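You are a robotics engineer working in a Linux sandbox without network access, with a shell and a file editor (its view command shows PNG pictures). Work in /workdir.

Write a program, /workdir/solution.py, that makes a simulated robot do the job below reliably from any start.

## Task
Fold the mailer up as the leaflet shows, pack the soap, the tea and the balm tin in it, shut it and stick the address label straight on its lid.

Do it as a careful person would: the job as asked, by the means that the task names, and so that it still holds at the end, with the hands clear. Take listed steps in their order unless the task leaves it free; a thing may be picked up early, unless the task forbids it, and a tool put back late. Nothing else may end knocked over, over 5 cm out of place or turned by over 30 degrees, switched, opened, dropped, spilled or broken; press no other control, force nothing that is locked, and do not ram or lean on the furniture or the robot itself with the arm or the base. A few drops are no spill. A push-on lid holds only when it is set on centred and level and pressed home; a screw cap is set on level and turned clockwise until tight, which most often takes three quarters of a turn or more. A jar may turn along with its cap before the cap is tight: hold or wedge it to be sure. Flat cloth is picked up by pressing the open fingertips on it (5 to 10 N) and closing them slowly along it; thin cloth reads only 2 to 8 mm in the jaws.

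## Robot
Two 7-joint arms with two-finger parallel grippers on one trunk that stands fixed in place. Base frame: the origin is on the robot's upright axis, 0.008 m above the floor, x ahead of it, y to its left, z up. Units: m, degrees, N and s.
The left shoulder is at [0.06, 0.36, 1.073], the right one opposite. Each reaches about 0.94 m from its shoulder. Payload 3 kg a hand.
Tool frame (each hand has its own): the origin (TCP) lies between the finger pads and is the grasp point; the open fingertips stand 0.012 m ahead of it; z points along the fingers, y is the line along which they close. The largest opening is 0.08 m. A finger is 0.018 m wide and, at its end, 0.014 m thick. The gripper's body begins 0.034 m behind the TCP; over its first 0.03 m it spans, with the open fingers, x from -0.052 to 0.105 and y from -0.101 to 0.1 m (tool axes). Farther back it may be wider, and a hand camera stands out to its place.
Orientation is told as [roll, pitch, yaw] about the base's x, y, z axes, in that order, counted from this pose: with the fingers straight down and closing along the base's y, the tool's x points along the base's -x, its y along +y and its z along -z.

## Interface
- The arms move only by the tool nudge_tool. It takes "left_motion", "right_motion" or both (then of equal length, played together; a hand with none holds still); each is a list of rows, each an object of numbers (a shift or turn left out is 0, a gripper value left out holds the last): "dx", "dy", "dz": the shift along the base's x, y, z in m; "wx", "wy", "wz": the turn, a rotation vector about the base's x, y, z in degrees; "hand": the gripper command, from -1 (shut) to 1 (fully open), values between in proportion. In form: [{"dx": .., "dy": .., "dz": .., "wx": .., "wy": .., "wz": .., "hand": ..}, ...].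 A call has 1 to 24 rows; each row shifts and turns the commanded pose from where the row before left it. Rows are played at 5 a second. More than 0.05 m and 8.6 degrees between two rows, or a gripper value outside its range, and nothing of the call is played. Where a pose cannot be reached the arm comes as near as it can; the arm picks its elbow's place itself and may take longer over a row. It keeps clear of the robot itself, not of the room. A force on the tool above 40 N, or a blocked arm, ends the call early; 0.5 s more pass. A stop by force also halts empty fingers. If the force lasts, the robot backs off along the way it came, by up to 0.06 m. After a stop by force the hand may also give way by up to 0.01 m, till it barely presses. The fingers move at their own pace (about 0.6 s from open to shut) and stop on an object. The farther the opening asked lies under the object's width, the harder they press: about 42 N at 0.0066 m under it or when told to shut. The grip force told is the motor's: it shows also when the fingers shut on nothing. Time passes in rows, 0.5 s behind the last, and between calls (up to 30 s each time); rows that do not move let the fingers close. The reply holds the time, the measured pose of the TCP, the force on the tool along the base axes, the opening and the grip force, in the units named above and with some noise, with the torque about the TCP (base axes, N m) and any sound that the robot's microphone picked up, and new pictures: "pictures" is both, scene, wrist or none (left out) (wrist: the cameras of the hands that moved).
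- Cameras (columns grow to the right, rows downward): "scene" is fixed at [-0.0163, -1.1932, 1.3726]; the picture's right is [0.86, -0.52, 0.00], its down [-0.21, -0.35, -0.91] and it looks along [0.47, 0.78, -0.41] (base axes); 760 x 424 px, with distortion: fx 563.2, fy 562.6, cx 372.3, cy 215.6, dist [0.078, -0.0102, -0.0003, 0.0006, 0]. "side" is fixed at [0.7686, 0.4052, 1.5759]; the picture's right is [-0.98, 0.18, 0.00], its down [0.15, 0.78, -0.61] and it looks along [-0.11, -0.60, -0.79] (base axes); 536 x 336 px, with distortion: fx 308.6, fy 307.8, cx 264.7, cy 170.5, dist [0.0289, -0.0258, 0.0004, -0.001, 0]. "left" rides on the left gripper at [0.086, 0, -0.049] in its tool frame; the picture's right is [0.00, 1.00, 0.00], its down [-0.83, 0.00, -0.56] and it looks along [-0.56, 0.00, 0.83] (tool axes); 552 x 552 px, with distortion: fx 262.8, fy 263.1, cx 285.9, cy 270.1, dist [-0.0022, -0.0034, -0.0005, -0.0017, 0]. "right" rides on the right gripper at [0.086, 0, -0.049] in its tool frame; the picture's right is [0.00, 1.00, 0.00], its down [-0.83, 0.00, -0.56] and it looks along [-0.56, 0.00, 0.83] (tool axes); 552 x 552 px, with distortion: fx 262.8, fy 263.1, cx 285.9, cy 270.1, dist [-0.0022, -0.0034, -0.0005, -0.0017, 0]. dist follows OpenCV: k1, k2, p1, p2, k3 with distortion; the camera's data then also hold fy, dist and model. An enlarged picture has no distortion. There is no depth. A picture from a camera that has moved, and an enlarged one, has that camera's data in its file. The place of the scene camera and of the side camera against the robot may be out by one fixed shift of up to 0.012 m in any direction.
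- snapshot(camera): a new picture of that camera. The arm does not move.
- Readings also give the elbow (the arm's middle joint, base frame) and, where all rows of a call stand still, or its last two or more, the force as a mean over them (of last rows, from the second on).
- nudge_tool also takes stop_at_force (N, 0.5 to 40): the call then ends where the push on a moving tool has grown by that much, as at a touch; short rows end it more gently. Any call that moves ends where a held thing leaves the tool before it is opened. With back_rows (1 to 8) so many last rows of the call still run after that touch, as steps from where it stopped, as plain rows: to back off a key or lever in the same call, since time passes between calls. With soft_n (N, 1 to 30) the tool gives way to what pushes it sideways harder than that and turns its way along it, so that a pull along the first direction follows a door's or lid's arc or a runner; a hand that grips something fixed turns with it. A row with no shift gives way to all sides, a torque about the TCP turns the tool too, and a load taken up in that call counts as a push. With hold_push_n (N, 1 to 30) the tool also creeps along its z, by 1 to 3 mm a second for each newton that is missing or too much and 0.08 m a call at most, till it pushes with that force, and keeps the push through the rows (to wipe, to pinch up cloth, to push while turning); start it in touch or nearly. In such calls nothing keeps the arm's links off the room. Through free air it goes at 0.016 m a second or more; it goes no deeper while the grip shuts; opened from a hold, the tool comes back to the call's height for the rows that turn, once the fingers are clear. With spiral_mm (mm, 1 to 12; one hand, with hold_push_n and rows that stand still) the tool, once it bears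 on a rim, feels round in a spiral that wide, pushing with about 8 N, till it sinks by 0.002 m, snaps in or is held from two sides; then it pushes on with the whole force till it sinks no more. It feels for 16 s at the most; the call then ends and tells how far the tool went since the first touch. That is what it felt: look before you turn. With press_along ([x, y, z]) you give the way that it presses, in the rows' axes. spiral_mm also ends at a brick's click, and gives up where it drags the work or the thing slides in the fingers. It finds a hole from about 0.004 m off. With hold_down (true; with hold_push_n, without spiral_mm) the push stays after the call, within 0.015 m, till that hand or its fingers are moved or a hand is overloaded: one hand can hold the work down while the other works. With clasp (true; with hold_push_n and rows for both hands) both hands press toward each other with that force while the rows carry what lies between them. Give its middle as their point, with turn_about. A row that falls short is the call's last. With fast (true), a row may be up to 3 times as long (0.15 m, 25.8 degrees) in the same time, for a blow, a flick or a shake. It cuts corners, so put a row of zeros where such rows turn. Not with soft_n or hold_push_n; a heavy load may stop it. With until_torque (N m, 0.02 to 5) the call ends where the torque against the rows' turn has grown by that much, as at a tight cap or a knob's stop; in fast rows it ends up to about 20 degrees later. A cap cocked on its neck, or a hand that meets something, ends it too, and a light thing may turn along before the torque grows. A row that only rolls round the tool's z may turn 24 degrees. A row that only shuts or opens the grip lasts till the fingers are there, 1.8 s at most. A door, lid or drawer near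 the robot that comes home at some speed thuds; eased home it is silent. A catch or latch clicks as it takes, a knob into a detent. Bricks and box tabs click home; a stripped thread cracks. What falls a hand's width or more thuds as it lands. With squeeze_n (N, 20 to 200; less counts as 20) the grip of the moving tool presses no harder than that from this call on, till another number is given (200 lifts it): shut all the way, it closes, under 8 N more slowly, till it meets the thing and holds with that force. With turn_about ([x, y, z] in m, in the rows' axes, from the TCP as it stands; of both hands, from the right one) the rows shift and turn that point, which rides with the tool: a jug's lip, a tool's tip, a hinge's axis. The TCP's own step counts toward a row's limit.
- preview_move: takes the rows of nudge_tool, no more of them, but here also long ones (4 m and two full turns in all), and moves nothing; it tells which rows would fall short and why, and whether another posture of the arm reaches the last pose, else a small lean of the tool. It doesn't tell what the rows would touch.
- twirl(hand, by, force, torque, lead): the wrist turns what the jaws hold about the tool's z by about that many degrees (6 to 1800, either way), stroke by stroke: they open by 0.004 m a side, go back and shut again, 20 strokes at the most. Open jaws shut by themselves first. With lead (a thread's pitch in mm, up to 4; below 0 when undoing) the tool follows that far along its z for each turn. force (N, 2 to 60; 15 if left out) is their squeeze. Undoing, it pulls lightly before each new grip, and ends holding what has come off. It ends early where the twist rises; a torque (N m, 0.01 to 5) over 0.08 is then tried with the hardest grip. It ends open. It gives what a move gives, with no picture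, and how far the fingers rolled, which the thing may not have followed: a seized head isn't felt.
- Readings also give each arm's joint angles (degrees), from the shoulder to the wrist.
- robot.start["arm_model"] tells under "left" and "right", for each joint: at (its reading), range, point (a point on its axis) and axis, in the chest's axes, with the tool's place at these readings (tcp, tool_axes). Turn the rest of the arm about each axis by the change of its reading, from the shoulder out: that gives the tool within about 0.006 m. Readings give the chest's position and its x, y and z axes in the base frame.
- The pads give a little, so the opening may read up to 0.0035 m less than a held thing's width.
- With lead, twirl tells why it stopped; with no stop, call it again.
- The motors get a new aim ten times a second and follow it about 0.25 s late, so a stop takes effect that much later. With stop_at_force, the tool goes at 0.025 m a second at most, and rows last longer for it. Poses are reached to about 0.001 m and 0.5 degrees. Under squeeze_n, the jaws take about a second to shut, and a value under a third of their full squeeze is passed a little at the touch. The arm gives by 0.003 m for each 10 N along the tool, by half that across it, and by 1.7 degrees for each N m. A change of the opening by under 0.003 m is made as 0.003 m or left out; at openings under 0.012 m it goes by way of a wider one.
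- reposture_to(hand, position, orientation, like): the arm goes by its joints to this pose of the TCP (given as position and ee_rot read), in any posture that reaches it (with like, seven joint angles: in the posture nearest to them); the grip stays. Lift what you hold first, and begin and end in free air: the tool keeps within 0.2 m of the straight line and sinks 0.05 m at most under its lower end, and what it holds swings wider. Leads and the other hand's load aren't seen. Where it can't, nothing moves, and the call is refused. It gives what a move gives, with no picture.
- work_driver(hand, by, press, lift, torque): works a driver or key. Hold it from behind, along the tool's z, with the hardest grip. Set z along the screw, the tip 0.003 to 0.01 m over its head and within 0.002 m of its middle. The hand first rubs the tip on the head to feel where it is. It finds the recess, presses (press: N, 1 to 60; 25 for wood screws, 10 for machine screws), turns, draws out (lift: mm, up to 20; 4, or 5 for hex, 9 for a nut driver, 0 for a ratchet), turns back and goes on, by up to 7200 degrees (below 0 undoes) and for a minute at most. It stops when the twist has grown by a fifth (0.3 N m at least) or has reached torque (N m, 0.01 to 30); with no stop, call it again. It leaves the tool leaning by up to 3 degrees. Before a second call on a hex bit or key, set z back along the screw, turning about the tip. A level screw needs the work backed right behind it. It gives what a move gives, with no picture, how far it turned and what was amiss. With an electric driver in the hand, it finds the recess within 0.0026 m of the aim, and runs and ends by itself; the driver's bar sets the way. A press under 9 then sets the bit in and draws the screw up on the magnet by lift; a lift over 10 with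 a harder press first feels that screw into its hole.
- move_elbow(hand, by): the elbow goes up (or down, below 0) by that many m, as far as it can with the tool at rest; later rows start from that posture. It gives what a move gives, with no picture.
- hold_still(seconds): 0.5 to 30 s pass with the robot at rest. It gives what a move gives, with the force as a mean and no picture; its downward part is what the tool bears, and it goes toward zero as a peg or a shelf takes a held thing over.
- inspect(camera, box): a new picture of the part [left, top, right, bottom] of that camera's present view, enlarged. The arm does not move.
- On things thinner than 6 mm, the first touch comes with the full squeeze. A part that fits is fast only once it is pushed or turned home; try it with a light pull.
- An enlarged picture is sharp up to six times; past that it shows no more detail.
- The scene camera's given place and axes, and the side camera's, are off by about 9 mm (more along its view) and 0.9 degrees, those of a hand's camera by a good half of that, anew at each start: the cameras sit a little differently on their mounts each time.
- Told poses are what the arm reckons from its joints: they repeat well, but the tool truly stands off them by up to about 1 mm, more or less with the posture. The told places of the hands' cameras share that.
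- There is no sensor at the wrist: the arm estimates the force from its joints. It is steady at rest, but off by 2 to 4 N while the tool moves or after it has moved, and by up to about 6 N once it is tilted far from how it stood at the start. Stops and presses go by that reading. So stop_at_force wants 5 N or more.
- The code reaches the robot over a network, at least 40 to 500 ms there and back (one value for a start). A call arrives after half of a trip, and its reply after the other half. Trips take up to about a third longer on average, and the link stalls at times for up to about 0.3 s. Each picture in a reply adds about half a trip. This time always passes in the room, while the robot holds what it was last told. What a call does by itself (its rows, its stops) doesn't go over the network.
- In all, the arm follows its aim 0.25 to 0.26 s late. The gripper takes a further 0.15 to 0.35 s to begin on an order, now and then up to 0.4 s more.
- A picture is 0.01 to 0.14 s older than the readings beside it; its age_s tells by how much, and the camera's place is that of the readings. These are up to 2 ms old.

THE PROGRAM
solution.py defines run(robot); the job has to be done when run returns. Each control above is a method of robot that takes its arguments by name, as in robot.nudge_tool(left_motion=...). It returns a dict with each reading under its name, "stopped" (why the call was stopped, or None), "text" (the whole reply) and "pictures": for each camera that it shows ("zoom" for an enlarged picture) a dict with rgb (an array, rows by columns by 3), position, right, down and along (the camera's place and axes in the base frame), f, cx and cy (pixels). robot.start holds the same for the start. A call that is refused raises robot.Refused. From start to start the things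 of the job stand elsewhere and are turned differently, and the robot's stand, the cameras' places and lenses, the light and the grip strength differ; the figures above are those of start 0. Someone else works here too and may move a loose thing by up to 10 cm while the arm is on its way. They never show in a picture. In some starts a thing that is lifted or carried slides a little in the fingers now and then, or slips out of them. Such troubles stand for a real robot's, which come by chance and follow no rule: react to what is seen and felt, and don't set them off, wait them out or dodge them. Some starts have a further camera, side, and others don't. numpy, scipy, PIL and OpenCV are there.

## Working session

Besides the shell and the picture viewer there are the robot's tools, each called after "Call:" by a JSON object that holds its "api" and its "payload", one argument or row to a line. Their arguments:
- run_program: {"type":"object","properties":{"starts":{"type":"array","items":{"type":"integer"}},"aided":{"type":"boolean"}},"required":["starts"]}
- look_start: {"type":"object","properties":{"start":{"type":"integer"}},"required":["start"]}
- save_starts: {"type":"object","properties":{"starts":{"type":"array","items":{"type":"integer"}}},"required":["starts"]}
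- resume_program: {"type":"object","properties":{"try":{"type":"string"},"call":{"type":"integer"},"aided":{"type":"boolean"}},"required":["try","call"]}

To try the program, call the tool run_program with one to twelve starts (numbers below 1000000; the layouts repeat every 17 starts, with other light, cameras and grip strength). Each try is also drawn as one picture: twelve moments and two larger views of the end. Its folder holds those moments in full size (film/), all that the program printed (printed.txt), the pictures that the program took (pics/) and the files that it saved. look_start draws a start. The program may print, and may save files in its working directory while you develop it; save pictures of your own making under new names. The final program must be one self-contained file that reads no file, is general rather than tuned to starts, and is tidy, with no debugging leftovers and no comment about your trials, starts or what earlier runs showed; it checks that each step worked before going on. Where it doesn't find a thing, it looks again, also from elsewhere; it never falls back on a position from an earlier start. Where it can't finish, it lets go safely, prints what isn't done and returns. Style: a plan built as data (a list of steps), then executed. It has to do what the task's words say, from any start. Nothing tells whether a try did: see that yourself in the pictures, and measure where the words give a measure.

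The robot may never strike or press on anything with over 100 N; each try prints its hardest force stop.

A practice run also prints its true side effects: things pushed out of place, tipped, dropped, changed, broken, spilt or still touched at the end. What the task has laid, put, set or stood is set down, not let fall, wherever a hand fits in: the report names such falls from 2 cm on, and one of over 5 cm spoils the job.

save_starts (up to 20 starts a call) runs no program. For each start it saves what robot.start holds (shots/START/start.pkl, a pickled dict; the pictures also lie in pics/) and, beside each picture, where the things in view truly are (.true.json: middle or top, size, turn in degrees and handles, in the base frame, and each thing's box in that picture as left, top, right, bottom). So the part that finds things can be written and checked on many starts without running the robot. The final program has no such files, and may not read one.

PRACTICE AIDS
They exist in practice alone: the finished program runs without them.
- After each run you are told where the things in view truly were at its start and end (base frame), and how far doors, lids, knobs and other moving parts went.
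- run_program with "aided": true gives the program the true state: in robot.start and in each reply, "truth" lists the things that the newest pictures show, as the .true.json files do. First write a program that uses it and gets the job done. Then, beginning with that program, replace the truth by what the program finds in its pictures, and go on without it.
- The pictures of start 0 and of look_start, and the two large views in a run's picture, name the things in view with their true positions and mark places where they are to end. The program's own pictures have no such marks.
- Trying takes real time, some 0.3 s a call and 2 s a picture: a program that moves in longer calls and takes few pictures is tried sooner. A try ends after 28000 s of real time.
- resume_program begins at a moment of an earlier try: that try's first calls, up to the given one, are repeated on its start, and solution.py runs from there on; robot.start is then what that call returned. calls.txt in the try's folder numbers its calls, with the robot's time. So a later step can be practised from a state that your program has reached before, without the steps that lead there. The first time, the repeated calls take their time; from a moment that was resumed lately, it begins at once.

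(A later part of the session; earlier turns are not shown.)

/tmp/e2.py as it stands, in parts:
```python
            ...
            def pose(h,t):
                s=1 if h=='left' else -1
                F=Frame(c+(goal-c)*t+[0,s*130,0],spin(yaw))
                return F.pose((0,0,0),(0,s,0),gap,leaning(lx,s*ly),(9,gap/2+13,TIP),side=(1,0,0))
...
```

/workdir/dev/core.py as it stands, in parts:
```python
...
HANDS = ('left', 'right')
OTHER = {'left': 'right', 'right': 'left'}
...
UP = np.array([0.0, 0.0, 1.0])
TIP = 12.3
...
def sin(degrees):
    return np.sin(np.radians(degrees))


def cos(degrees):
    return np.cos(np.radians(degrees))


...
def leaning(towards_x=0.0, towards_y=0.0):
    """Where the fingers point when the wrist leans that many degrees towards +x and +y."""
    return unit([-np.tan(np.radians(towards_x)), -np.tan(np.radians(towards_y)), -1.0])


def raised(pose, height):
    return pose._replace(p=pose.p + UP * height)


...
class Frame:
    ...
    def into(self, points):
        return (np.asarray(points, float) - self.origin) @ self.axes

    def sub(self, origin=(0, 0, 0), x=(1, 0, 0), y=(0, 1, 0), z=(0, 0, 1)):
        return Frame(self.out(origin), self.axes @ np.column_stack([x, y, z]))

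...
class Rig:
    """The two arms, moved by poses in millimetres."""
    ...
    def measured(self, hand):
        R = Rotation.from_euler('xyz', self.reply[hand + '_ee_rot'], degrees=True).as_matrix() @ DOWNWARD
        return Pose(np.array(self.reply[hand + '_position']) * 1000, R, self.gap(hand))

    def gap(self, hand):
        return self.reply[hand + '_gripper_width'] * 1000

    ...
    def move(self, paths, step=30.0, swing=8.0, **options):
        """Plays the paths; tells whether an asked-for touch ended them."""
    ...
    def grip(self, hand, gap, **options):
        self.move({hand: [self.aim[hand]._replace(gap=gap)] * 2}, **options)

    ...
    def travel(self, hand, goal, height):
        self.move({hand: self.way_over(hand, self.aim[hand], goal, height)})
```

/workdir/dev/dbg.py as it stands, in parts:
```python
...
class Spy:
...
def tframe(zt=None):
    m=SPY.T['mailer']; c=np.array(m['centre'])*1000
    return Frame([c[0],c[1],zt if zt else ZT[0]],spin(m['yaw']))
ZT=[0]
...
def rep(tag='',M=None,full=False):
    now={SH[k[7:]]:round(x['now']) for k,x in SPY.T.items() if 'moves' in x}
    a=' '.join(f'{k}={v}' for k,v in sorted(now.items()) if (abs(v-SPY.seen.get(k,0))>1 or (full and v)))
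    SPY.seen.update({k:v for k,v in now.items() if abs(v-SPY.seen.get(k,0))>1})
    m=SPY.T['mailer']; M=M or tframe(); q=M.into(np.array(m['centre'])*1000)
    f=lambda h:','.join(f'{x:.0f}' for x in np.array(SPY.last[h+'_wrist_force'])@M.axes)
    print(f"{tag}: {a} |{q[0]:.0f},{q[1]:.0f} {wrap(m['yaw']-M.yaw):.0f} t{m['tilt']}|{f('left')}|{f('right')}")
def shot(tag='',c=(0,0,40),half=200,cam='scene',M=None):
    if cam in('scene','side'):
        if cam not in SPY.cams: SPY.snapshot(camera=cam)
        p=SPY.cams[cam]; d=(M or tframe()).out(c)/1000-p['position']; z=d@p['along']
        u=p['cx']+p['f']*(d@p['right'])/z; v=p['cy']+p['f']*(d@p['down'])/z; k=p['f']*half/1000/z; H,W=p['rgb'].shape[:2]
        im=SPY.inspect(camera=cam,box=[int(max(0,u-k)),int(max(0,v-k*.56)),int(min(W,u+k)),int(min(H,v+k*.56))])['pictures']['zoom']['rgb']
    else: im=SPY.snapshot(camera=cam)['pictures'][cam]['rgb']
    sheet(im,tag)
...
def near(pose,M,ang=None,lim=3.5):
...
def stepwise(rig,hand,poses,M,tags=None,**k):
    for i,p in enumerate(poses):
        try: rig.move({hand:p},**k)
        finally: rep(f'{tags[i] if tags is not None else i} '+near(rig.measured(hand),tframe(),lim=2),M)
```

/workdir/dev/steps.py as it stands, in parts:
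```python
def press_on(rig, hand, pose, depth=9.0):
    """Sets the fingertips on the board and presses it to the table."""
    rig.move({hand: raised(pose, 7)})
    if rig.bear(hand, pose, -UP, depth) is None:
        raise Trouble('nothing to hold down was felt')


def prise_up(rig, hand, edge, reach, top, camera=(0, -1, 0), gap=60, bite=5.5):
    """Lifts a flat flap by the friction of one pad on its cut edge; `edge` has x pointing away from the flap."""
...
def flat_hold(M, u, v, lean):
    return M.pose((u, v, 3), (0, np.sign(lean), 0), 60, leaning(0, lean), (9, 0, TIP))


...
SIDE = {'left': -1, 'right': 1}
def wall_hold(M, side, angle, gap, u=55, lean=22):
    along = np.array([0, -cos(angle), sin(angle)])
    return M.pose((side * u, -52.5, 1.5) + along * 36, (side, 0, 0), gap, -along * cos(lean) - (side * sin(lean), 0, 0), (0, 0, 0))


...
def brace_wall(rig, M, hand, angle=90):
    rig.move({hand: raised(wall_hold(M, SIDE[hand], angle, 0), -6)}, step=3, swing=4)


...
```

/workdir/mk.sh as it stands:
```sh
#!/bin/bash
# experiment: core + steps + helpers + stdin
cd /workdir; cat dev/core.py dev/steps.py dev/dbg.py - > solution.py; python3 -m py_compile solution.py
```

Call:
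{"api": "resume_program", "payload": {
  "try": "039_start15",
  "call": 58,
  "aided": true
}}

```text
start 15: the program ran to its end; ended at 138 s after 17 calls; force stops 0; side effects: order box front is still touched; picture: runs/040_start15/film.png
truly, at the start (base frame, m): mailer middle [0.647, -0.155, 0.733], turned -1.0 degrees; soap middle [0.563, 0.153, 0.743], turned -77.0 degrees; mailer inside top [0.648, -0.151, 0.735], turned -1.0 degrees; tea middle [0.764, 0.209, 0.743], turned -60.0 degrees; balm tin middle [0.639, -0.331, 0.742], turned 17.0 degrees; address label middle [0.814, -0.453, 0.807], turned -118.0 degrees; mailer left front ear middle [0.524, -0.232, 0.733], turned to -0.0 degrees (shut 90.0, open 0.0); mailer left inner wall middle [0.455, -0.153, 0.733], turned to -0.0 degrees (shut 90.0, open 0.0); mailer left wall top middle [0.486, -0.153, 0.733], turned to -0.0 degrees (shut 90.0, open 0.0); mailer left outer wall middle [0.516, -0.153, 0.733], turned to -0.0 degrees (shut 90.0, open 0.0); mailer left lid wing middle [0.538, 0.005, 0.733], turned to 0.0 degrees (shut 90.0, open 0.0); mailer left back ear middle [0.526, -0.075, 0.733], turned to 0.0 degrees (shut 90.0, open 0.0); mailer front wall middle [0.646, -0.235, 0.733], turned to -0.0 degrees (shut 90.0, open 0.0); mailer tuck flap middle [0.651, 0.078, 0.733], turned to -0.0 degrees (shut 90.0, open 0.0); mailer lid middle [0.65, 0.003, 0.733], turned to -0.0 degrees (shut 90.0, open 0.0); mailer back wall middle [0.649, -0.075, 0.733], turned to -0.0 degrees (shut 90.0, open 0.0)
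truly, at the end (base frame, m): mailer middle [0.602, 0.0, 0.733], turned -90.0 degrees; soap middle [0.495, 0.296, 0.743], turned -45.0 degrees; mailer inside top [0.606, 0.0, 0.735], turned -90.0 degrees; tea middle [0.772, 0.238, 0.743], turned -84.0 degrees; balm tin middle [0.639, -0.331, 0.742], turned 17.0 degrees; address label middle [0.814, -0.453, 0.807], turned -118.0 degrees; mailer left wall top middle [0.602, 0.162, 0.733], turned to -0.0 degrees (shut 90.0, open 0.0); mailer left inner wall middle [0.602, 0.192, 0.733], turned to -0.0 degrees (shut 90.0, open 0.0); mailer front wall middle [0.549, 0.0, 0.76], turned to 89.8 degrees (shut 90.0, open 0.0); mailer left outer wall middle [0.602, 0.131, 0.733], turned to 0.0 degrees (shut 90.0, open 0.0); mailer right front ear middle [0.549, -0.123, 0.759], turned to -0.8 degrees (shut 90.0, open 0.0); mailer left back ear middle [0.649, 0.102, 0.767], turned to 85.7 degrees (shut 90.0, open 0.0); mailer left front ear middle [0.572, 0.1, 0.759], turned to 89.6 degrees (shut 90.0, open 0.0); mailer right outer wall middle [0.602, -0.131, 0.733], turned to 0.2 degrees (shut 90.0, open 0.0); mailer left lid wing middle [0.724, 0.112, 0.812], turned to -1.4 degrees (shut 90.0, open 0.0); mailer right wall top middle [0.602, -0.162, 0.733], turned to 0.0 degrees (shut 90.0, open 0.0)
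truly, parts that move: mailer left front ear turns from 90 (shut) to 0 (open) degrees: -0 at the start, -0.9 to 172 on the way, 89.6 at the end; mailer left inner wall turns from 90 (shut) to 0 (open) degrees: -0 at the start, -0 to -0 on the way, -0 at the end; mailer left wall top turns from 90 (shut) to 0 (open) degrees: -0 at the start, -0 to -0 on the way, -0 at the end; mailer left outer wall turns from 90 (shut) to 0 (open) degrees: -0 at the start, -0 to -0 on the way, 0 at the end; mailer left lid wing turns from 90 (shut) to 0 (open) degrees: 0 at the start, -3.4 to 0.1 on the way, -1.4 at the end; mailer left back ear turns from 90 (shut) to 0 (open) degrees: 0 at the start, -5 to 164.5 on the way, 85.7 at the end; mailer front wall turns from 90 (shut) to 0 (open) degrees: -0 at the start, -0 to 90.3 on the way, 89.8 at the end; mailer tuck flap turns from 90 (shut) to 0 (open) degrees: -0 at the start, -0 to 1.4 on the way, 1.4 at the end
at ear: B=63 F=90 LBe=-5 LFe=90 RBe=-5 |-1,1 1 t0|-0,-0,2|0,-4,13
0 f-/LBe 1 f-/LW 1 body/Lid -1x9 body/LW -1x31: B=74 LBe=8 LW=-2 |-1,1 1 t0|-3,3,5|0,-3,12
15 f-/LBe 1 f-/LW 1 body/Lid -1x12 body/LW -1x31: B=81 LBe=16 |-1,1 1 t0|-3,6,5|1,-3,12
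30 f-/LBe 0 f-/LW 1 body/Lid -1x14 body/LW -1x24: B=86 LBe=29 |-1,1 1 t0|-5,5,2|1,-3,12
45 f-/LBe 1 f-/LW -0 body/Lid -1x12 body/LW -1x23: B=90 LBe=46 |-1,1 1 t0|-4,4,2|-0,-3,12
60 f-/LBe 0 body/Lid -1x29 body/LW -1x50: LBe=67 |-1,1 1 t0|-3,2,2|0,-3,12
75 f-/LBe -0x4 body/Lid -1x30 body/LW -1x48: LBe=84 |-1,1 1 t0|-4,3,1|1,-4,13
90 f-/LBe -1x19: B=93 LBe=97 |-1,1 1 t0|-5,4,0|0,-3,11
105 f-/LBe -1x22 dark/LW -1x5: B=86 LBe=111 |-1,1 1 t0|-2,2,2|1,-4,13
120 f-/LBe 0 dark/LW -1: B=83 LBe=126 |-1,1 0 t0|-3,2,2|0,-4,12
135 f-/LBe 0 dark/LW -1: B=79 LBe=138 |-1,1 0 t0|-2,1,2|1,-4,12
150 f-/LBe 0: B=73 LBe=148 |-1,2 0 t0|-2,-0,2|0,-4,12
165 f-/LBe 0: B=64 LBe=157 |0,2 0 t0|-4,-0,0|0,-4,12
180 f-/LBe -0: B=58 LBe=164 |0,2 0 t0|-2,-1,-1|1,-3,11
in:  |0,2 0 t0|-2,-1,-1|1,-3,11
rest: LBe=86 |0,2 0 t0|-0,-1,0|1,-4,13
```

```bash
cd /workdir && ./mk.sh <<'E'
def run(robot):
    rig=Rig(Spy(robot)); ZT[0]=731.6
    M=tframe(); p=rig.measured('left')
    print(M.into(p.p), M.into(p.p+p.R@(0,-52,TIP)), near(p,M,lim=5)); rep('x',M,True)
    shot('l',cam='left'); shot('s',cam='side',c=(-100,50,50),half=120); shot('s',cam='scene',c=(-100,50,50),half=120)
E
```

```text
(no output)
```

Call:
{"api": "resume_program", "payload": {
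  "try": "039_start15",
  "call": 62,
  "aided": true
}}

```text
start 15: the program ran to its end; ended at 128 s after 5 calls; force stops 1, the hardest at 44 N; side effects: order box front is still touched; order box left back ear is still touched; picture: runs/041_start15/film.png
truly, at the start (base frame, m): mailer middle [0.647, -0.155, 0.733], turned -1.0 degrees; soap middle [0.563, 0.153, 0.743], turned -77.0 degrees; mailer inside top [0.648, -0.151, 0.735], turned -1.0 degrees; tea middle [0.764, 0.209, 0.743], turned -60.0 degrees; balm tin middle [0.639, -0.331, 0.742], turned 17.0 degrees; address label middle [0.814, -0.453, 0.807], turned -118.0 degrees; mailer left front ear middle [0.524, -0.232, 0.733], turned to -0.0 degrees (shut 90.0, open 0.0); mailer left inner wall middle [0.455, -0.153, 0.733], turned to -0.0 degrees (shut 90.0, open 0.0); mailer left wall top middle [0.486, -0.153, 0.733], turned to -0.0 degrees (shut 90.0, open 0.0); mailer left outer wall middle [0.516, -0.153, 0.733], turned to -0.0 degrees (shut 90.0, open 0.0); mailer left lid wing middle [0.538, 0.005, 0.733], turned to 0.0 degrees (shut 90.0, open 0.0); mailer left back ear middle [0.526, -0.075, 0.733], turned to 0.0 degrees (shut 90.0, open 0.0); mailer front wall middle [0.646, -0.235, 0.733], turned to -0.0 degrees (shut 90.0, open 0.0); mailer tuck flap middle [0.651, 0.078, 0.733], turned to -0.0 degrees (shut 90.0, open 0.0); mailer lid middle [0.65, 0.003, 0.733], turned to -0.0 degrees (shut 90.0, open 0.0); mailer back wall middle [0.649, -0.075, 0.733], turned to -0.0 degrees (shut 90.0, open 0.0)
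truly, at the end (base frame, m): mailer middle [0.6, -0.009, 0.734], turned -89.0 degrees; soap middle [0.495, 0.296, 0.743], turned -45.0 degrees; mailer inside top [0.604, -0.009, 0.736], turned -89.0 degrees; tea middle [0.772, 0.238, 0.743], turned -84.0 degrees; balm tin middle [0.639, -0.331, 0.742], turned 17.0 degrees; address label middle [0.814, -0.453, 0.807], turned -118.0 degrees; mailer left wall top middle [0.599, 0.153, 0.734], turned to 1.0 degrees (shut 90.0, open 0.0); mailer left inner wall middle [0.598, 0.183, 0.734], turned to 0.6 degrees (shut 90.0, open 0.0); mailer front wall middle [0.548, -0.009, 0.761], turned to 90.1 degrees (shut 90.0, open 0.0); mailer left back ear middle [0.633, 0.106, 0.76], turned to 49.9 degrees (shut 90.0, open 0.0); mailer left outer wall middle [0.599, 0.122, 0.734], turned to -1.8 degrees (shut 90.0, open 0.0); mailer right front ear middle [0.548, -0.132, 0.759], turned to -0.9 degrees (shut 90.0, open 0.0); mailer left front ear middle [0.57, 0.091, 0.761], turned to 89.6 degrees (shut 90.0, open 0.0); mailer left lid wing middle [0.664, 0.103, 0.839], turned to -1.4 degrees (shut 90.0, open 0.0); mailer right outer wall middle [0.601, -0.14, 0.733], turned to 0.9 degrees (shut 90.0, open 0.0); mailer back wall middle [0.651, -0.008, 0.762], turned to 93.0 degrees (shut 90.0, open 0.0)
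truly, parts that move: mailer left front ear turns from 90 (shut) to 0 (open) degrees: -0 at the start, -0 to 89.7 on the way, 89.6 at the end; mailer left inner wall turns from 90 (shut) to 0 (open) degrees: -0 at the start, -0 to 0.6 on the way, 0.6 at the end; mailer left wall top turns from 90 (shut) to 0 (open) degrees: -0 at the start, -0 to 1 on the way, 1 at the end; mailer left outer wall turns from 90 (shut) to 0 (open) degrees: -0 at the start, -1.8 to -0 on the way, -1.8 at the end; mailer left lid wing turns from 90 (shut) to 0 (open) degrees: 0 at the start, -1.5 to 0 on the way, -1.4 at the end; mailer left back ear turns from 90 (shut) to 0 (open) degrees: 0 at the start, -5 to 54.4 on the way, 49.9 at the end; mailer front wall turns from 90 (shut) to 0 (open) degrees: -0 at the start, -0 to 90.3 on the way, 90.1 at the end; mailer tuck flap turns from 90 (shut) to 0 (open) degrees: -0 at the start, -0 to -0 on the way, -0 at the end
[-173.7   28.6   39. ] [-120.7   33.8   34.1] f-/LBe -1x14 body/Lid -1x16 body/Tk 2 body/LW -1x37
x: B=93 F=90 LBe=54 LFe=90 LI=1 LO=-2 LT=1 LW=-1 RFe=-1 RO=1 |0,0 0 t1|-0,2,-0|1,-0,0
```

```bash
cd /workdir && cat >> dev/steps.py <<'E'


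def lift_side(rig, M, hand):
    side = SIDE[hand]
    prise_up(rig, hand, M.sub((side * 216.7, 0, 0), (side, 0, 0), (0, 1, 0)), 113.4, 70, camera=(0, -1, 0))


def roll_side(rig, M, hand):
    side = SIDE[hand]
    S = M.sub((side * 103.3, 0, 1.5), (side, 0, 0), (0, 1, 0))

    def shove(out, height, gap=20, lean=20):
        return S.pose((out, -8, height), (0, -1, 0), gap, leaning(lean, -8), (0, -gap / 2 - 14, TIP), (1, 0, 0))

    def straddle(out, height, gap, lean):
        return S.pose((out, -8, height), (0, -1, 0), gap, leaning(lean, -8), (0, -gap / 2, TIP), (1, 0, 0))

    rig.travel(hand, shove(128, 6, lean=0), M.origin[2] + 30)
    rep('before', M)
    rig.move({hand: [shove(100, 6, lean=0)] + [shove(100 * cos(a), 100 * sin(a), lean=min(20, a)) for a in range(10, 91, 10)]})
    rep('up', M); shot('up', M=M, c=(side * 100, 0, 60), half=120, cam='side')
    stepwise(rig, hand, [shove(-40 * sin(a), 55 + 40 * cos(a), 60) for a in (0, 20, 40, 60, 80)], M)
    stepwise(rig, hand, [straddle(*q) for q in ((-38, 58, 60, 20), (-38, 45, 60, 20), (-34, 35, 60, 15), (-34, 35, 38, 15), (-26, 26, 30, 8), (-16, 22, 20, 0), (-8, 22, 10, 0), (-3.4, 22, 0, 0))], M)
    print(rig.gap(hand)); shot('pinch', M=M, c=(side * 100, 0, 60), half=120, cam='side')
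    rig.grip(hand, 40)
    rep('open', M)
    rig.move({hand: raised(rig.aim[hand], 70)})
    shot('w', cam=hand)
E
./mk.sh <<'E'
def run(robot):
    rig=Rig(Spy(robot)); ZT[0]=731.6
    M=tframe()
    rig.move({'left':rig.aim['left']._replace(p=rig.aim['left'].p+(0,60,0))})
    lift_side(rig,M,'left'); print(SPY.n)
    roll_side(rig,M,'left'); rep('end',M,True)
E
tail -2 runs/040_start15/calls.txt
```

```text
74 137.9 s snapshot
75 138.2 s inspect
```

Call:
{"api": "resume_program", "payload": {
  "try": "040_start15",
  "call": 73,
  "aided": true
}}

```text
start 15: the program ran to its end; ended at 173 s after 28 calls; force stops 0; side effects: order box front is still touched; picture: runs/042_start15/film.png
truly, at the start (base frame, m): mailer middle [0.647, -0.155, 0.733], turned -1.0 degrees; soap middle [0.563, 0.153, 0.743], turned -77.0 degrees; mailer inside top [0.648, -0.151, 0.735], turned -1.0 degrees; tea middle [0.764, 0.209, 0.743], turned -60.0 degrees; balm tin middle [0.639, -0.331, 0.742], turned 17.0 degrees; address label middle [0.814, -0.453, 0.807], turned -118.0 degrees; mailer left front ear middle [0.524, -0.232, 0.733], turned to -0.0 degrees (shut 90.0, open 0.0); mailer left inner wall middle [0.455, -0.153, 0.733], turned to -0.0 degrees (shut 90.0, open 0.0); mailer left wall top middle [0.486, -0.153, 0.733], turned to -0.0 degrees (shut 90.0, open 0.0); mailer left outer wall middle [0.516, -0.153, 0.733], turned to -0.0 degrees (shut 90.0, open 0.0); mailer left lid wing middle [0.538, 0.005, 0.733], turned to 0.0 degrees (shut 90.0, open 0.0); mailer left back ear middle [0.526, -0.075, 0.733], turned to 0.0 degrees (shut 90.0, open 0.0); mailer front wall middle [0.646, -0.235, 0.733], turned to -0.0 degrees (shut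 90.0, open 0.0); mailer tuck flap middle [0.651, 0.078, 0.733], turned to -0.0 degrees (shut 90.0, open 0.0); mailer lid middle [0.65, 0.003, 0.733], turned to -0.0 degrees (shut 90.0, open 0.0); mailer back wall middle [0.649, -0.075, 0.733], turned to -0.0 degrees (shut 90.0, open 0.0)
truly, at the end (base frame, m): mailer middle [0.603, -0.001, 0.733], turned -90.0 degrees; soap middle [0.495, 0.296, 0.743], turned -45.0 degrees; mailer inside top [0.607, -0.001, 0.735], turned -90.0 degrees; tea middle [0.772, 0.238, 0.743], turned -84.0 degrees; balm tin middle [0.639, -0.331, 0.742], turned 17.0 degrees; address label middle [0.814, -0.453, 0.807], turned -118.0 degrees; mailer front wall middle [0.55, 0.0, 0.76], turned to 89.5 degrees (shut 90.0, open 0.0); mailer right front ear middle [0.549, -0.123, 0.759], turned to -0.8 degrees (shut 90.0, open 0.0); mailer left front ear middle [0.573, 0.1, 0.76], turned to 89.2 degrees (shut 90.0, open 0.0); mailer left back ear middle [0.65, 0.101, 0.767], turned to 85.7 degrees (shut 90.0, open 0.0); mailer right outer wall middle [0.602, -0.132, 0.733], turned to 0.2 degrees (shut 90.0, open 0.0); mailer left outer wall middle [0.603, 0.13, 0.733], turned to 0.0 degrees (shut 90.0, open 0.0); mailer left wall top middle [0.604, 0.161, 0.733], turned to 2.3 degrees (shut 90.0, open 0.0); mailer right wall top middle [0.602, -0.163, 0.733], turned to -0.0 degrees (shut 90.0, open 0.0); mailer back wall middle [0.67, -0.001, 0.757], turned to 58.1 degrees (shut 90.0, open 0.0); mailer left lid wing middle [0.725, 0.111, 0.812], turned to -1.4 degrees (shut 90.0, open 0.0)
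truly, parts that move: mailer left front ear turns from 90 (shut) to 0 (open) degrees: -0 at the start, -0 to 89.7 on the way, 89.2 at the end; mailer left inner wall turns from 90 (shut) to 0 (open) degrees: -0 at the start, -1.6 to -0 on the way, -1.6 at the end; mailer left wall top turns from 90 (shut) to 0 (open) degrees: -0 at the start, -0 to 2.3 on the way, 2.3 at the end; mailer left outer wall turns from 90 (shut) to 0 (open) degrees: -0 at the start, -0 to -0 on the way, 0 at the end; mailer left lid wing turns from 90 (shut) to 0 (open) degrees: 0 at the start, -3.4 to 0 on the way, -1.4 at the end; mailer left back ear turns from 90 (shut) to 0 (open) degrees: 0 at the start, -5 to 164.5 on the way, 85.7 at the end; mailer front wall turns from 90 (shut) to 0 (open) degrees: -0 at the start, -0 to 90.3 on the way, 89.5 at the end; mailer tuck flap turns from 90 (shut) to 0 (open) degrees: -0 at the start, -0 to -0 on the way, -0 at the end
in 0.3 0.3068530836227128: B=58 F=90 LBe=86 LFe=90 RBe=-5 |0,0 0 t0|-11,3,2|1,-3,11
up: LI=-2 LT=2 |0,0 0 t0|-2,2,0|2,-2,10
off:  |0,0 0 t0|-1,1,0|3,-3,12
7
before:  |1,1 0 t0|-0,1,1|3,-3,10
up:  |1,1 0 t0|-1,1,1|1,-2,11
0 :  |1,1 0 t0|-2,-0,1|2,-3,11
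1 :  |1,1 0 t0|-1,1,1|2,-3,11
2 :  |1,1 0 t0|0,3,0|1,-2,11
3 :  |1,1 0 t0|-0,1,0|1,-3,11
4 :  |1,1 0 t0|-0,1,3|3,-3,12
0 :  |1,1 0 t0|-1,1,1|1,-2,10
1 :  |1,1 0 t0|-0,2,3|2,-3,10
2 :  |1,1 0 t0|-0,1,3|2,-3,10
3 :  |1,1 0 t0|1,1,2|2,-3,11
4 :  |1,1 0 t0|1,2,1|2,-2,10
5 :  |1,1 0 t0|-0,-0,1|1,-2,10
6 :  |1,1 0 t0|-0,-0,0|2,-2,10
7 f+/LFe 0 f-/LFe -0x77:  |1,1 0 t0|1,0,0|1,-2,10
2.9
open:  |1,1 0 t0|0,0,-0|1,-2,11
end: B=58 F=90 LBe=86 LFe=89 LI=-2 LT=2 LW=-1 RBe=-5 RFe=-1 |1,1 0 t0|-0,0,1|1,-3,11
```

```bash
cd /workdir && python3 - <<'E'
s=open('/workdir/dev/steps.py').read()
i=s.index('def lift_side'); j=s.index('def roll_side')
s=s[:i]+'''def lift_side(rig, M, hand):
    side, holder = SIDE[hand], OTHER[hand]
    S = M.sub((side * 103.3, 0, 1.5), (side, 0, 0), (0, 1, 0))

    def pad(angle, out=0):
        return S.pose((112 * cos(angle) + out, -4, 112 * sin(angle)), (0, -1, 0), 36, leaning(25, -8 * min(1, angle / 60)), (0, 18, 0), (1, 0, 0))

    rig.travel(hand, pad(10, 25), M.origin[2] + 80)
    rig.move({holder: [wall_hold(M, -side, 72, 0), raised(wall_hold(M, -side, 66, 0), 22)]}, step=8)
    rep('lifted', M)
    rig.move({hand: pad(10)}, step=10)
    rep('under', M)
    rig.move({holder: wall_hold(M, -side, 72, 0)}, step=8)
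    brace_wall(rig, M, holder)
    rep('down', M)
    rig.move({hand: [pad(angle) for angle in range(20, 101, 10)]})
    rep('up', M)
    rig.move({hand: [pad(angle) for angle in range(90, 39, -10)] + [pad(30, 35)]})
    rep('rest', M)


'''+s[j:]
s=s.replace('''    rig.travel(hand, shove(128, 6, lean=0), M.origin[2] + 30)
    rep('before', M)
    rig.move({hand: [shove(100, 6, lean=0)] + [shove(100 * cos(a), 100 * sin(a), lean=min(20, a)) for a in range(10, 91, 10)]})''','''    rig.travel(hand, shove(125, 45), M.origin[2] + 110)
    rep('before', M)
    rig.move({hand: [shove(100 * cos(a), 100 * sin(a)) for a in range(30, 91, 10)]})''')
open('/workdir/dev/steps.py','w').write(s)
E
./mk.sh <<'E'
def run(robot):
    rig=Rig(Spy(robot)); ZT[0]=731.6; rig.aim['right']=rig.aim['right']._replace(gap=0,p=rig.aim['right'].p-UP*5.5)
    M=tframe()
    rig.move({'left':rig.aim['left']._replace(p=rig.aim['left'].p+(0,60,0))})
    lift_side(rig,M,'left'); print(SPY.n)
    roll_side(rig,M,'left'); rep('end',M,True)
E
```

```text
(no output)
```

Call:
{"api": "resume_program", "payload": {
  "try": "040_start15",
  "call": 73,
  "aided": true
}}

```text
start 15: the program ran to its end; ended at 174 s after 29 calls; force stops 0; side effects: order box front is still touched; picture: runs/043_start15/film.png
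truly, at the start (base frame, m): mailer middle [0.647, -0.155, 0.733], turned -1.0 degrees; soap middle [0.563, 0.153, 0.743], turned -77.0 degrees; mailer inside top [0.648, -0.151, 0.735], turned -1.0 degrees; tea middle [0.764, 0.209, 0.743], turned -60.0 degrees; balm tin middle [0.639, -0.331, 0.742], turned 17.0 degrees; address label middle [0.814, -0.453, 0.807], turned -118.0 degrees; mailer left front ear middle [0.524, -0.232, 0.733], turned to -0.0 degrees (shut 90.0, open 0.0); mailer left inner wall middle [0.455, -0.153, 0.733], turned to -0.0 degrees (shut 90.0, open 0.0); mailer left wall top middle [0.486, -0.153, 0.733], turned to -0.0 degrees (shut 90.0, open 0.0); mailer left outer wall middle [0.516, -0.153, 0.733], turned to -0.0 degrees (shut 90.0, open 0.0); mailer left lid wing middle [0.538, 0.005, 0.733], turned to 0.0 degrees (shut 90.0, open 0.0); mailer left back ear middle [0.526, -0.075, 0.733], turned to 0.0 degrees (shut 90.0, open 0.0); mailer front wall middle [0.646, -0.235, 0.733], turned to -0.0 degrees (shut 90.0, open 0.0); mailer tuck flap middle [0.651, 0.078, 0.733], turned to -0.0 degrees (shut 90.0, open 0.0); mailer lid middle [0.65, 0.003, 0.733], turned to -0.0 degrees (shut 90.0, open 0.0); mailer back wall middle [0.649, -0.075, 0.733], turned to -0.0 degrees (shut 90.0, open 0.0)
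truly, at the end (base frame, m): mailer middle [0.603, 0.002, 0.733], turned -90.0 degrees; soap middle [0.495, 0.296, 0.743], turned -45.0 degrees; mailer inside top [0.607, 0.002, 0.735], turned -90.0 degrees; tea middle [0.772, 0.238, 0.743], turned -84.0 degrees; balm tin middle [0.639, -0.331, 0.742], turned 17.0 degrees; address label middle [0.814, -0.453, 0.807], turned -118.0 degrees; mailer left inner wall middle [0.603, 0.118, 0.798], turned to 62.1 degrees (shut 90.0, open 0.0); mailer front wall middle [0.55, 0.002, 0.76], turned to 89.6 degrees (shut 90.0, open 0.0); mailer right front ear middle [0.55, -0.121, 0.759], turned to -0.8 degrees (shut 90.0, open 0.0); mailer left wall top middle [0.603, 0.14, 0.78], turned to 33.6 degrees (shut 90.0, open 0.0); mailer left front ear middle [0.573, 0.102, 0.759], turned to 89.6 degrees (shut 90.0, open 0.0); mailer left outer wall middle [0.603, 0.122, 0.755], turned to 51.1 degrees (shut 90.0, open 0.0); mailer left back ear middle [0.648, 0.105, 0.767], turned to 82.5 degrees (shut 90.0, open 0.0); mailer right outer wall middle [0.603, -0.129, 0.733], turned to 0.2 degrees (shut 90.0, open 0.0); mailer right wall top middle [0.603, -0.16, 0.733], turned to -0.0 degrees (shut 90.0, open 0.0); mailer left lid wing middle [0.72, 0.114, 0.816], turned to -1.4 degrees (shut 90.0, open 0.0)
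truly, parts that move: mailer left front ear turns from 90 (shut) to 0 (open) degrees: -0 at the start, -0 to 115.5 on the way, 89.6 at the end; mailer left inner wall turns from 90 (shut) to 0 (open) degrees: -0 at the start, -0.3 to 111.6 on the way, 62.1 at the end; mailer left wall top turns from 90 (shut) to 0 (open) degrees: -0 at the start, -0 to 66.5 on the way, 33.6 at the end; mailer left outer wall turns from 90 (shut) to 0 (open) degrees: -0 at the start, -0 to 91.3 on the way, 51.1 at the end; mailer left lid wing turns from 90 (shut) to 0 (open) degrees: 0 at the start, -1.4 to 0 on the way, -1.4 at the end; mailer left back ear turns from 90 (shut) to 0 (open) degrees: 0 at the start, 0 to 101.5 on the way, 82.5 at the end; mailer front wall turns from 90 (shut) to 0 (open) degrees: -0 at the start, -0 to 90.6 on the way, 89.6 at the end; mailer tuck flap turns from 90 (shut) to 0 (open) degrees: -0 at the start, -0 to -0 on the way, -0 at the end
lifted: B=58 F=55 LBe=86 LFe=90 RBe=-5 |-1,-2 0 t12|2,3,2|-0,0,-1
under:  |4,-2 0 t11|-10,4,2|6,-2,1
down: F=91 LI=4 LO=2 LT=4 |2,-0 0 t0|-9,4,3|9,-6,11
up: LBe=91 LI=9 LO=90 LT=21 |2,1 0 t0|-4,1,1|5,-3,10
rest: LBe=86 LI=0 LO=28 LT=7 |1,2 0 t0|1,1,3|5,-3,10
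8
before: LO=32 |1,2 0 t0|-1,2,2|4,-3,10
up: LI=3 LO=84 LT=13 |1,2 0 t0|-3,3,1|4,-3,9
0 f-/LI 0:  |1,2 0 t0|0,4,0|4,-2,9
1 f-/LI 0: LBe=91 LI=5 LO=90 LT=16 |1,2 0 t0|-2,1,0|2,-2,8
2 f-/LI -0: LI=12 LT=30 |1,2 0 t0|-4,1,4|4,-2,8
3 f-/LI -0: LBe=95 LT=50 |1,2 0 t0|-2,0,4|4,-3,9
4 f-/LI -0: LBe=100 LFe=103 LI=20 LT=66 |1,2 0 t0|-5,-0,10|4,-2,8
0 f-/LI 0: B=60 LBe=102 LFe=109 LI=23 |1,2 0 t0|-4,2,6|4,-2,8
1 f-/LI -0: LBe=98 LFe=116 LI=69 LT=41 |1,2 0 t0|-1,2,14|4,-2,8
2 f-/LI -0: LBe=88 LFe=91 LI=83 LO=87 LT=50 |1,2 0 t0|1,1,2|3,-2,8
3 f+/LO -0x9 f-/LI -0: LI=86 LT=48 |0,2 0 t0|-3,1,-0|2,-1,8
4 f+/LO 0 f-/LI -0x4: LBe=90 LI=101 LO=89 LT=43 |0,2 0 t0|3,-1,5|1,-1,7
5 f+/LO 0 f+/LT 0 f-/LI -1x8: F=89 LI=109 |-1,2 0 t0|6,2,8|-3,-0,7
6 f+/LO 0 f+/LT 1 f-/LI -1x11: LI=111 LT=40 |-2,2 0 t0|10,1,6|-4,0,8
7 f+/LO 0 f+/LT 1 f-/LI -1x9:  |-2,2 0 t0|10,1,6|-4,-0,8
26.200000000000003
open: B=62 LI=105 |-2,1 0 t0|2,2,2|-2,-0,7
end: B=62 F=90 LBe=82 LFe=90 LI=62 LO=51 LT=34 LW=-1 RBe=-5 RFe=-1 |-2,1 0 t0|0,0,-1|-1,-1,7
```

```bash
cd /workdir && ./mk.sh <<'E'
def run(robot):
    rig=Rig(Spy(robot)); ZT[0]=731.6
    M=tframe(); A,B='left','right'; zt=ZT[0]
    H = M.sub((0, -52.5, 1.5), (0, -1, 0), (1, 0, 0))
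    def push(angle,deep=0):
        return H.pose((44 * cos(angle) + 1.5 * sin(angle), 0, 44 * sin(angle) - 1.5 * cos(angle)-deep), (1, 0, 0), 50, leaning(30), (np.interp(angle,(145,175),(-8.5,8.5)), 0, TIP))
    rig.travel(B,push(50),zt+120)
    rig.travel(A,raised(flat_hold(M,0,47,29),15),zt+120); press_on(rig,A,flat_hold(M,0,47,29),10)
    rig.move({B:[push(a) for a in range(60,141,10)]}); rep(140,M)
    stepwise(rig,B,[push(a) for a in (150,160,170,175)]+[push(175,d) for d in (3,6,9,12)],M)
    rig.move({B:[push(a) for a in range(170,59,-10)]}); rep('rest',M,True)
E
```

```text
(no output)
```

Call:
{"api": "resume_program", "payload": {
  "try": "035_start15",
  "call": 31,
  "aided": true
}}

```text
start 15: the program crashed; ended at 81 s after 13 calls; force stops 1, the hardest at 44 N; side effects: order box is still touched; order box front is still touched; picture: runs/044_start15/film.png
truly, at the start (base frame, m): mailer middle [0.647, -0.155, 0.733], turned -1.0 degrees; soap middle [0.563, 0.153, 0.743], turned -77.0 degrees; mailer inside top [0.648, -0.151, 0.735], turned -1.0 degrees; tea middle [0.764, 0.209, 0.743], turned -60.0 degrees; balm tin middle [0.639, -0.331, 0.742], turned 17.0 degrees; address label middle [0.814, -0.453, 0.807], turned -118.0 degrees; mailer left front ear middle [0.524, -0.232, 0.733], turned to -0.0 degrees (shut 90.0, open 0.0); mailer left inner wall middle [0.455, -0.153, 0.733], turned to -0.0 degrees (shut 90.0, open 0.0); mailer left wall top middle [0.486, -0.153, 0.733], turned to -0.0 degrees (shut 90.0, open 0.0); mailer left outer wall middle [0.516, -0.153, 0.733], turned to -0.0 degrees (shut 90.0, open 0.0); mailer left lid wing middle [0.538, 0.005, 0.733], turned to 0.0 degrees (shut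 90.0, open 0.0); mailer left back ear middle [0.526, -0.075, 0.733], turned to 0.0 degrees (shut 90.0, open 0.0); mailer front wall middle [0.646, -0.235, 0.733], turned to -0.0 degrees (shut 90.0, open 0.0); mailer tuck flap middle [0.651, 0.078, 0.733], turned to -0.0 degrees (shut 90.0, open 0.0); mailer lid middle [0.65, 0.003, 0.733], turned to -0.0 degrees (shut 90.0, open 0.0); mailer back wall middle [0.649, -0.075, 0.733], turned to -0.0 degrees (shut 90.0, open 0.0)
truly, at the end (base frame, m): mailer middle [0.611, 0.032, 0.733], turned 0.0 degrees; soap middle [0.495, 0.296, 0.743], turned -45.0 degrees; mailer inside top [0.611, 0.036, 0.735], turned 0.0 degrees; tea middle [0.775, 0.243, 0.743], turned -90.0 degrees; address label middle [0.814, -0.453, 0.807], turned -118.0 degrees; mailer front wall middle [0.611, 0.005, 0.745], turned to 155.2 degrees (shut 90.0, open 0.0); mailer back wall middle [0.611, 0.112, 0.737], turned to 7.4 degrees (shut 90.0, open 0.0); mailer right front ear middle [0.722, -0.005, 0.762], turned to -62.0 degrees (shut 90.0, open 0.0); mailer left front ear middle [0.5, -0.005, 0.762], turned to -62.0 degrees (shut 90.0, open 0.0); mailer lid middle [0.611, 0.19, 0.746], turned to -0.6 degrees (shut 90.0, open 0.0); mailer right back ear middle [0.734, 0.111, 0.737], turned to 0.0 degrees (shut 90.0, open 0.0); mailer left back ear middle [0.488, 0.111, 0.737], turned to 0.2 degrees (shut 90.0, open 0.0); mailer right outer wall middle [0.742, 0.032, 0.733], turned to 0.6 degrees (shut 90.0, open 0.0); mailer left outer wall middle [0.48, 0.032, 0.733], turned to 0.5 degrees (shut 90.0, open 0.0); mailer right lid wing middle [0.723, 0.191, 0.746], turned to 0.1 degrees (shut 90.0, open 0.0); mailer left lid wing middle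 [0.499, 0.191, 0.746], turned to 0.1 degrees (shut 90.0, open 0.0)
truly, parts that move: mailer left front ear turns from 90 (shut) to 0 (open) degrees: -0 at the start, -78.9 to -0 on the way, -62 at the end; mailer left inner wall turns from 90 (shut) to 0 (open) degrees: -0 at the start, -0 to -0 on the way, -0 at the end; mailer left wall top turns from 90 (shut) to 0 (open) degrees: -0 at the start, -0 to -0 on the way, -0 at the end; mailer left outer wall turns from 90 (shut) to 0 (open) degrees: -0 at the start, -0 to 0.7 on the way, 0.5 at the end; mailer left lid wing turns from 90 (shut) to 0 (open) degrees: 0 at the start, 0 to 0.1 on the way, 0.1 at the end; mailer left back ear turns from 90 (shut) to 0 (open) degrees: 0 at the start, 0 to 0.2 on the way, 0.2 at the end; mailer front wall turns from 90 (shut) to 0 (open) degrees: -0 at the start, -0 to 161.3 on the way, 155.2 at the end; mailer tuck flap turns from 90 (shut) to 0 (open) degrees: -0 at the start, -0 to -0 on the way, -0 at the end
140: B=7 F=137 LFe=-4 RFe=-4 |0,-1 0 t0|-2,2,27|-1,-6,5
0 f+/F -0x14 f-/F -0x7: F=142 LFe=-14 RFe=-14 |1,1 0 t0|-2,4,25|0,-11,8
1 f+/F -0x35 f-/F -0x35: F=147 LFe=-27 RFe=-27 |1,2 0 t0|-2,7,25|1,-19,10
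2 f+/F -1x70 f-/F -0x58: F=152 LFe=-44 RFe=-44 |2,6 0 t0|-0,10,24|-3,-23,13
3 f+/F -1x15 f-/F -0x7: F=159 LFe=-70 RFe=-70 |2,6 0 t0|1,10,24|-1,-24,13
4 f+/F -1x16 f-/F -0x11: LFe=-75 RFe=-75 |2,6 0 t0|1,10,24|-2,-23,18
5 f+/F -1x21 f-/F -0x16: F=161 LFe=-77 RFe=-77 |2,6 0 t0|2,10,23|-4,-22,23
6 f+/F -1x17 f-/F -1x16: LFe=-79 RFe=-79 |2,6 0 t0|2,10,23|-6,-23,30
  >>13 stopped in row 1 (right hand): the force on the tool passed its limit at 44 N (the readings are from after the stop); the commande
7 f+/F -1x32 f-/F -0x24: F=155 LFe=-62 RFe=-62 |3,7 0 t0|1,6,4|-1,-3,8
Traceback (most recent call last):
  File "solution.py", line 506, in run
    stepwise(rig,B,[push(a) for a in (150,160,170,175)]+[push(175,d) for d in (3,6,9,12)],M)
    ~~~~~~~~^^^^^^^^^^^^^^^^^^^^^^^^^^^^^^^^^^^^^^^^^^^^^^^^^^^^^^^^^^^^^^^^^^^^^^^^^^^^^^^^
  File "solution.py", line 495, in stepwise
    try: rig.move({hand:p},**k)
         ~~~~~~~~^^^^^^^^^^^^^^
  File "solution.py", line 151, in move
    raise Trouble(self.reply['stopped'])
<run_path>.Trouble: stopped in row 1 (right hand): the force on the tool passed its limit at 44 N (the readings are from after the stop); the commanded pose is now the measured one
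```

```bash
cd /workdir && python3 - <<'E'
s=open('/workdir/dev/steps.py').read()
s+='''

def ear_hold(M, side, angle, gap):
    along, inward = np.array([0, cos(angle), sin(angle)]), np.array([0, -sin(angle), cos(angle)])
    return M.pose((side * 100, 52.5, 1.5) + along * 28 + inward * 30, (0, -1, 0), gap, leaning(0, 60 - angle), (0, 0, 0))


def raise_back(rig, M, hand):
    side = SIDE[hand]
    rig.travel(hand, ear_hold(M, side, 66, 40), M.origin[2] + 90)
    rig.grip(hand, 0)
    rig.move({hand: [ear_hold(M, side, angle, 0) for angle in (75, 85, 92)]})
    rep('pulled', M)
    rig.move({hand: [ear_hold(M, side, angle, 0) for angle in (88, 84, 80)]})
    rig.grip(hand, 40)
    rig.move({hand: raised(rig.aim[hand], 60)})
    rep('raised', M)
'''
s=s.replace('''    stepwise(rig, hand, [shove(-40 * sin(a), 55 + 40 * cos(a), 60) for a in (0, 20, 40, 60, 80)], M)
    stepwise(rig, hand, [straddle(*q) for q in ((-38, 58, 60, 20), (-38, 45, 60, 20), (-34, 35, 60, 15), (-34, 35, 38, 15), (-26, 26, 30, 8), (-16, 22, 20, 0), (-8, 22, 10, 0), (-3.4, 22, 0, 0))], M)
''','''    rig.move({hand: [shove(-40 * sin(a), 58 + 40 * cos(a), 60) for a in (0, 20, 40, 60, 80)] + [straddle(*q) for q in ((-38, 60, 60, 20), (-38, 47, 60, 20), (-34, 35, 60, 15))]}, step=8)
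    rep('over', M)
    stepwise(rig, hand, [straddle(*q) for q in ((-34, 35, 38, 15), (-26, 26, 30, 8), (-16, 22, 20, 0), (-8, 22, 10, 0), (-3.4, 22, 0, 0))], M)
    print(SPY.n)
    for _ in range(4):
        rig.reply = rig.robot.hold_still(seconds=5); rep(rig.gap(hand), M)
''')
open('/workdir/dev/steps.py','w').write(s)
E
./mk.sh <<'E'
def run(robot):
    rig=Rig(Spy(robot)); ZT[0]=731.6; rig.aim['right']=rig.aim['right']._replace(gap=0,p=rig.aim['right'].p-UP*5.5)
    M=tframe()
    raise_back(rig,M,'left')
    lift_side(rig,M,'left'); print(SPY.n)
    roll_side(rig,M,'left'); rep('end',M,True)
E
```

```text
(no output)
```

Call:
{"api": "resume_program", "payload": {
  "try": "040_start15",
  "call": 73,
  "aided": true
}}

```text
start 15: the program ran to its end; ended at 203 s after 31 calls; force stops 0; side effects: order box front is still touched; picture: runs/045_start15/film.png
truly, at the start (base frame, m): mailer middle [0.647, -0.155, 0.733], turned -1.0 degrees; soap middle [0.563, 0.153, 0.743], turned -77.0 degrees; mailer inside top [0.648, -0.151, 0.735], turned -1.0 degrees; tea middle [0.764, 0.209, 0.743], turned -60.0 degrees; balm tin middle [0.639, -0.331, 0.742], turned 17.0 degrees; address label middle [0.814, -0.453, 0.807], turned -118.0 degrees; mailer left front ear middle [0.524, -0.232, 0.733], turned to -0.0 degrees (shut 90.0, open 0.0); mailer left inner wall middle [0.455, -0.153, 0.733], turned to -0.0 degrees (shut 90.0, open 0.0); mailer left wall top middle [0.486, -0.153, 0.733], turned to -0.0 degrees (shut 90.0, open 0.0); mailer left outer wall middle [0.516, -0.153, 0.733], turned to -0.0 degrees (shut 90.0, open 0.0); mailer left lid wing middle [0.538, 0.005, 0.733], turned to 0.0 degrees (shut 90.0, open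 0.0); mailer left back ear middle [0.526, -0.075, 0.733], turned to 0.0 degrees (shut 90.0, open 0.0); mailer front wall middle [0.646, -0.235, 0.733], turned to -0.0 degrees (shut 90.0, open 0.0); mailer tuck flap middle [0.651, 0.078, 0.733], turned to -0.0 degrees (shut 90.0, open 0.0); mailer lid middle [0.65, 0.003, 0.733], turned to -0.0 degrees (shut 90.0, open 0.0); mailer back wall middle [0.649, -0.075, 0.733], turned to -0.0 degrees (shut 90.0, open 0.0)
truly, at the end (base frame, m): mailer middle [0.603, 0.002, 0.733], turned -90.0 degrees; soap middle [0.495, 0.296, 0.743], turned -45.0 degrees; mailer inside top [0.607, 0.002, 0.735], turned -90.0 degrees; tea middle [0.772, 0.238, 0.743], turned -84.0 degrees; balm tin middle [0.639, -0.331, 0.742], turned 17.0 degrees; address label middle [0.814, -0.453, 0.807], turned -118.0 degrees; mailer left inner wall middle [0.603, 0.117, 0.796], turned to 69.0 degrees (shut 90.0, open 0.0); mailer front wall middle [0.55, 0.002, 0.76], turned to 89.8 degrees (shut 90.0, open 0.0); mailer right front ear middle [0.549, -0.121, 0.759], turned to -0.8 degrees (shut 90.0, open 0.0); mailer left wall top middle [0.603, 0.14, 0.78], turned to 31.3 degrees (shut 90.0, open 0.0); mailer left front ear middle [0.573, 0.102, 0.759], turned to 89.6 degrees (shut 90.0, open 0.0); mailer left outer wall middle [0.603, 0.123, 0.755], turned to 51.1 degrees (shut 90.0, open 0.0); mailer left back ear middle [0.641, 0.104, 0.764], turned to 85.1 degrees (shut 90.0, open 0.0); mailer right outer wall middle [0.602, -0.129, 0.733], turned to 0.5 degrees (shut 90.0, open 0.0); mailer left lid wing middle [0.7, 0.114, 0.829], turned to -1.4 degrees (shut 90.0, open 0.0); mailer right wall top middle [0.602, -0.16, 0.734], turned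 to -0.0 degrees (shut 90.0, open 0.0)
truly, parts that move: mailer left front ear turns from 90 (shut) to 0 (open) degrees: -0 at the start, -0 to 90.4 on the way, 89.6 at the end; mailer left inner wall turns from 90 (shut) to 0 (open) degrees: -0 at the start, -0.2 to 115.7 on the way, 69 at the end; mailer left wall top turns from 90 (shut) to 0 (open) degrees: -0 at the start, -0 to 51.1 on the way, 31.3 at the end; mailer left outer wall turns from 90 (shut) to 0 (open) degrees: -0 at the start, -0 to 90.5 on the way, 51.1 at the end; mailer left lid wing turns from 90 (shut) to 0 (open) degrees: 0 at the start, -1.4 to 0 on the way, -1.4 at the end; mailer left back ear turns from 90 (shut) to 0 (open) degrees: 0 at the start, 0 to 93.9 on the way, 85.1 at the end; mailer front wall turns from 90 (shut) to 0 (open) degrees: -0 at the start, -0 to 92 on the way, 89.8 at the end; mailer tuck flap turns from 90 (shut) to 0 (open) degrees: -0 at the start, -0 to -0 on the way, -0 at the end
pulled: B=91 F=92 LBe=91 LFe=90 |0,2 -1 t3|2,-0,-1|-2,2,9
raised: B=74 F=89 LBe=86 Lid=-18 |-1,1 0 t0|0,2,-0|-2,-0,10
lifted: B=72 F=54 RBe=-5 |-1,-2 0 t12|-1,2,3|-1,-1,0
under:  |3,-2 0 t11|-10,5,2|5,-2,2
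down: F=91 LI=4 LO=2 LT=4 |2,-0 0 t0|-9,5,3|8,-5,12
up: LBe=92 LI=10 LO=90 LT=21 |1,1 0 t0|-3,1,-0|4,-2,10
rest: LBe=86 LI=0 LO=28 LT=7 |1,1 0 t0|1,2,2|2,-2,9
13
before: LO=32 |1,1 0 t0|0,2,3|2,-2,10
up: LI=3 LO=84 LT=12 |1,1 0 t0|-3,2,1|2,-2,10
over: LBe=94 LI=81 LO=90 LT=51 |1,2 0 t0|-1,-1,5|1,-1,8
0 f+/LO -1x12 f-/LI 0: LBe=89 LI=84 LO=88 |0,1 0 t0|-1,2,1|1,-1,9
1 f+/LO -0x7 f-/LI -0: LI=100 LT=45 |0,1 0 t0|3,0,8|0,-1,9
2 f+/LO 0 f+/LT 1 f-/LI -1x9: LI=110 LT=41 |-1,1 0 t0|8,-0,7|-2,0,9
3 f+/LO 0 f+/LT 1 f-/LI -1x7: LI=112 |-2,1 0 t0|10,-2,6|-4,1,8
4 f+/LO 0 f+/LT 1 f-/LI -1x7:  |-2,1 0 t0|10,-2,6|-5,1,8
23
25.1:  |-3,1 0 t0|10,-1,6|-5,1,9
23.7: B=74 LI=114 |-3,1 0 t0|7,-1,7|-5,1,7
21.1: LO=90 LT=43 |-3,1 0 t0|5,-2,8|-5,1,8
18.3: B=77 LI=116 LT=48 |-3,1 0 t0|2,-2,6|-5,1,7
18.3
open: LI=104 LT=46 |-2,1 0 t0|0,1,1|-3,1,7
end: B=74 F=90 LBe=85 LFe=90 LI=69 LO=51 LT=31 LW=-1 Lid=-18 RBe=-5 RFe=-1 |-2,1 0 t0|0,1,-0|-3,-0,8
```

```bash
cd /workdir && ./mk.sh <<'E'
def run(robot):
    rig=Rig(Spy(robot)); ZT[0]=731.6
    for h in HANDS: rig.aim[h]=rig.aim[h]._replace(gap=0)
    M=tframe(); hand='left'
    for _ in range(8):
        rig.reply = rig.robot.hold_still(seconds=3); rep(rig.gap(hand), M); print([l for l in rig.reply['text'].split('\n') if not l.startswith(('left','right','time','chest'))])
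    print(SPY.n)
    rig.grip(hand, 40); rep('open', M,True)
    rig.move({hand: raised(rig.aim[hand], 70)}); rep('open', M,True)
    shot('w', cam=hand); shot('s', M=M, c=(0, 0, 60), half=200, cam='side');shot('s', M=M, c=(0, 0, 60), half=200)
E
```

```text
(no output)
```

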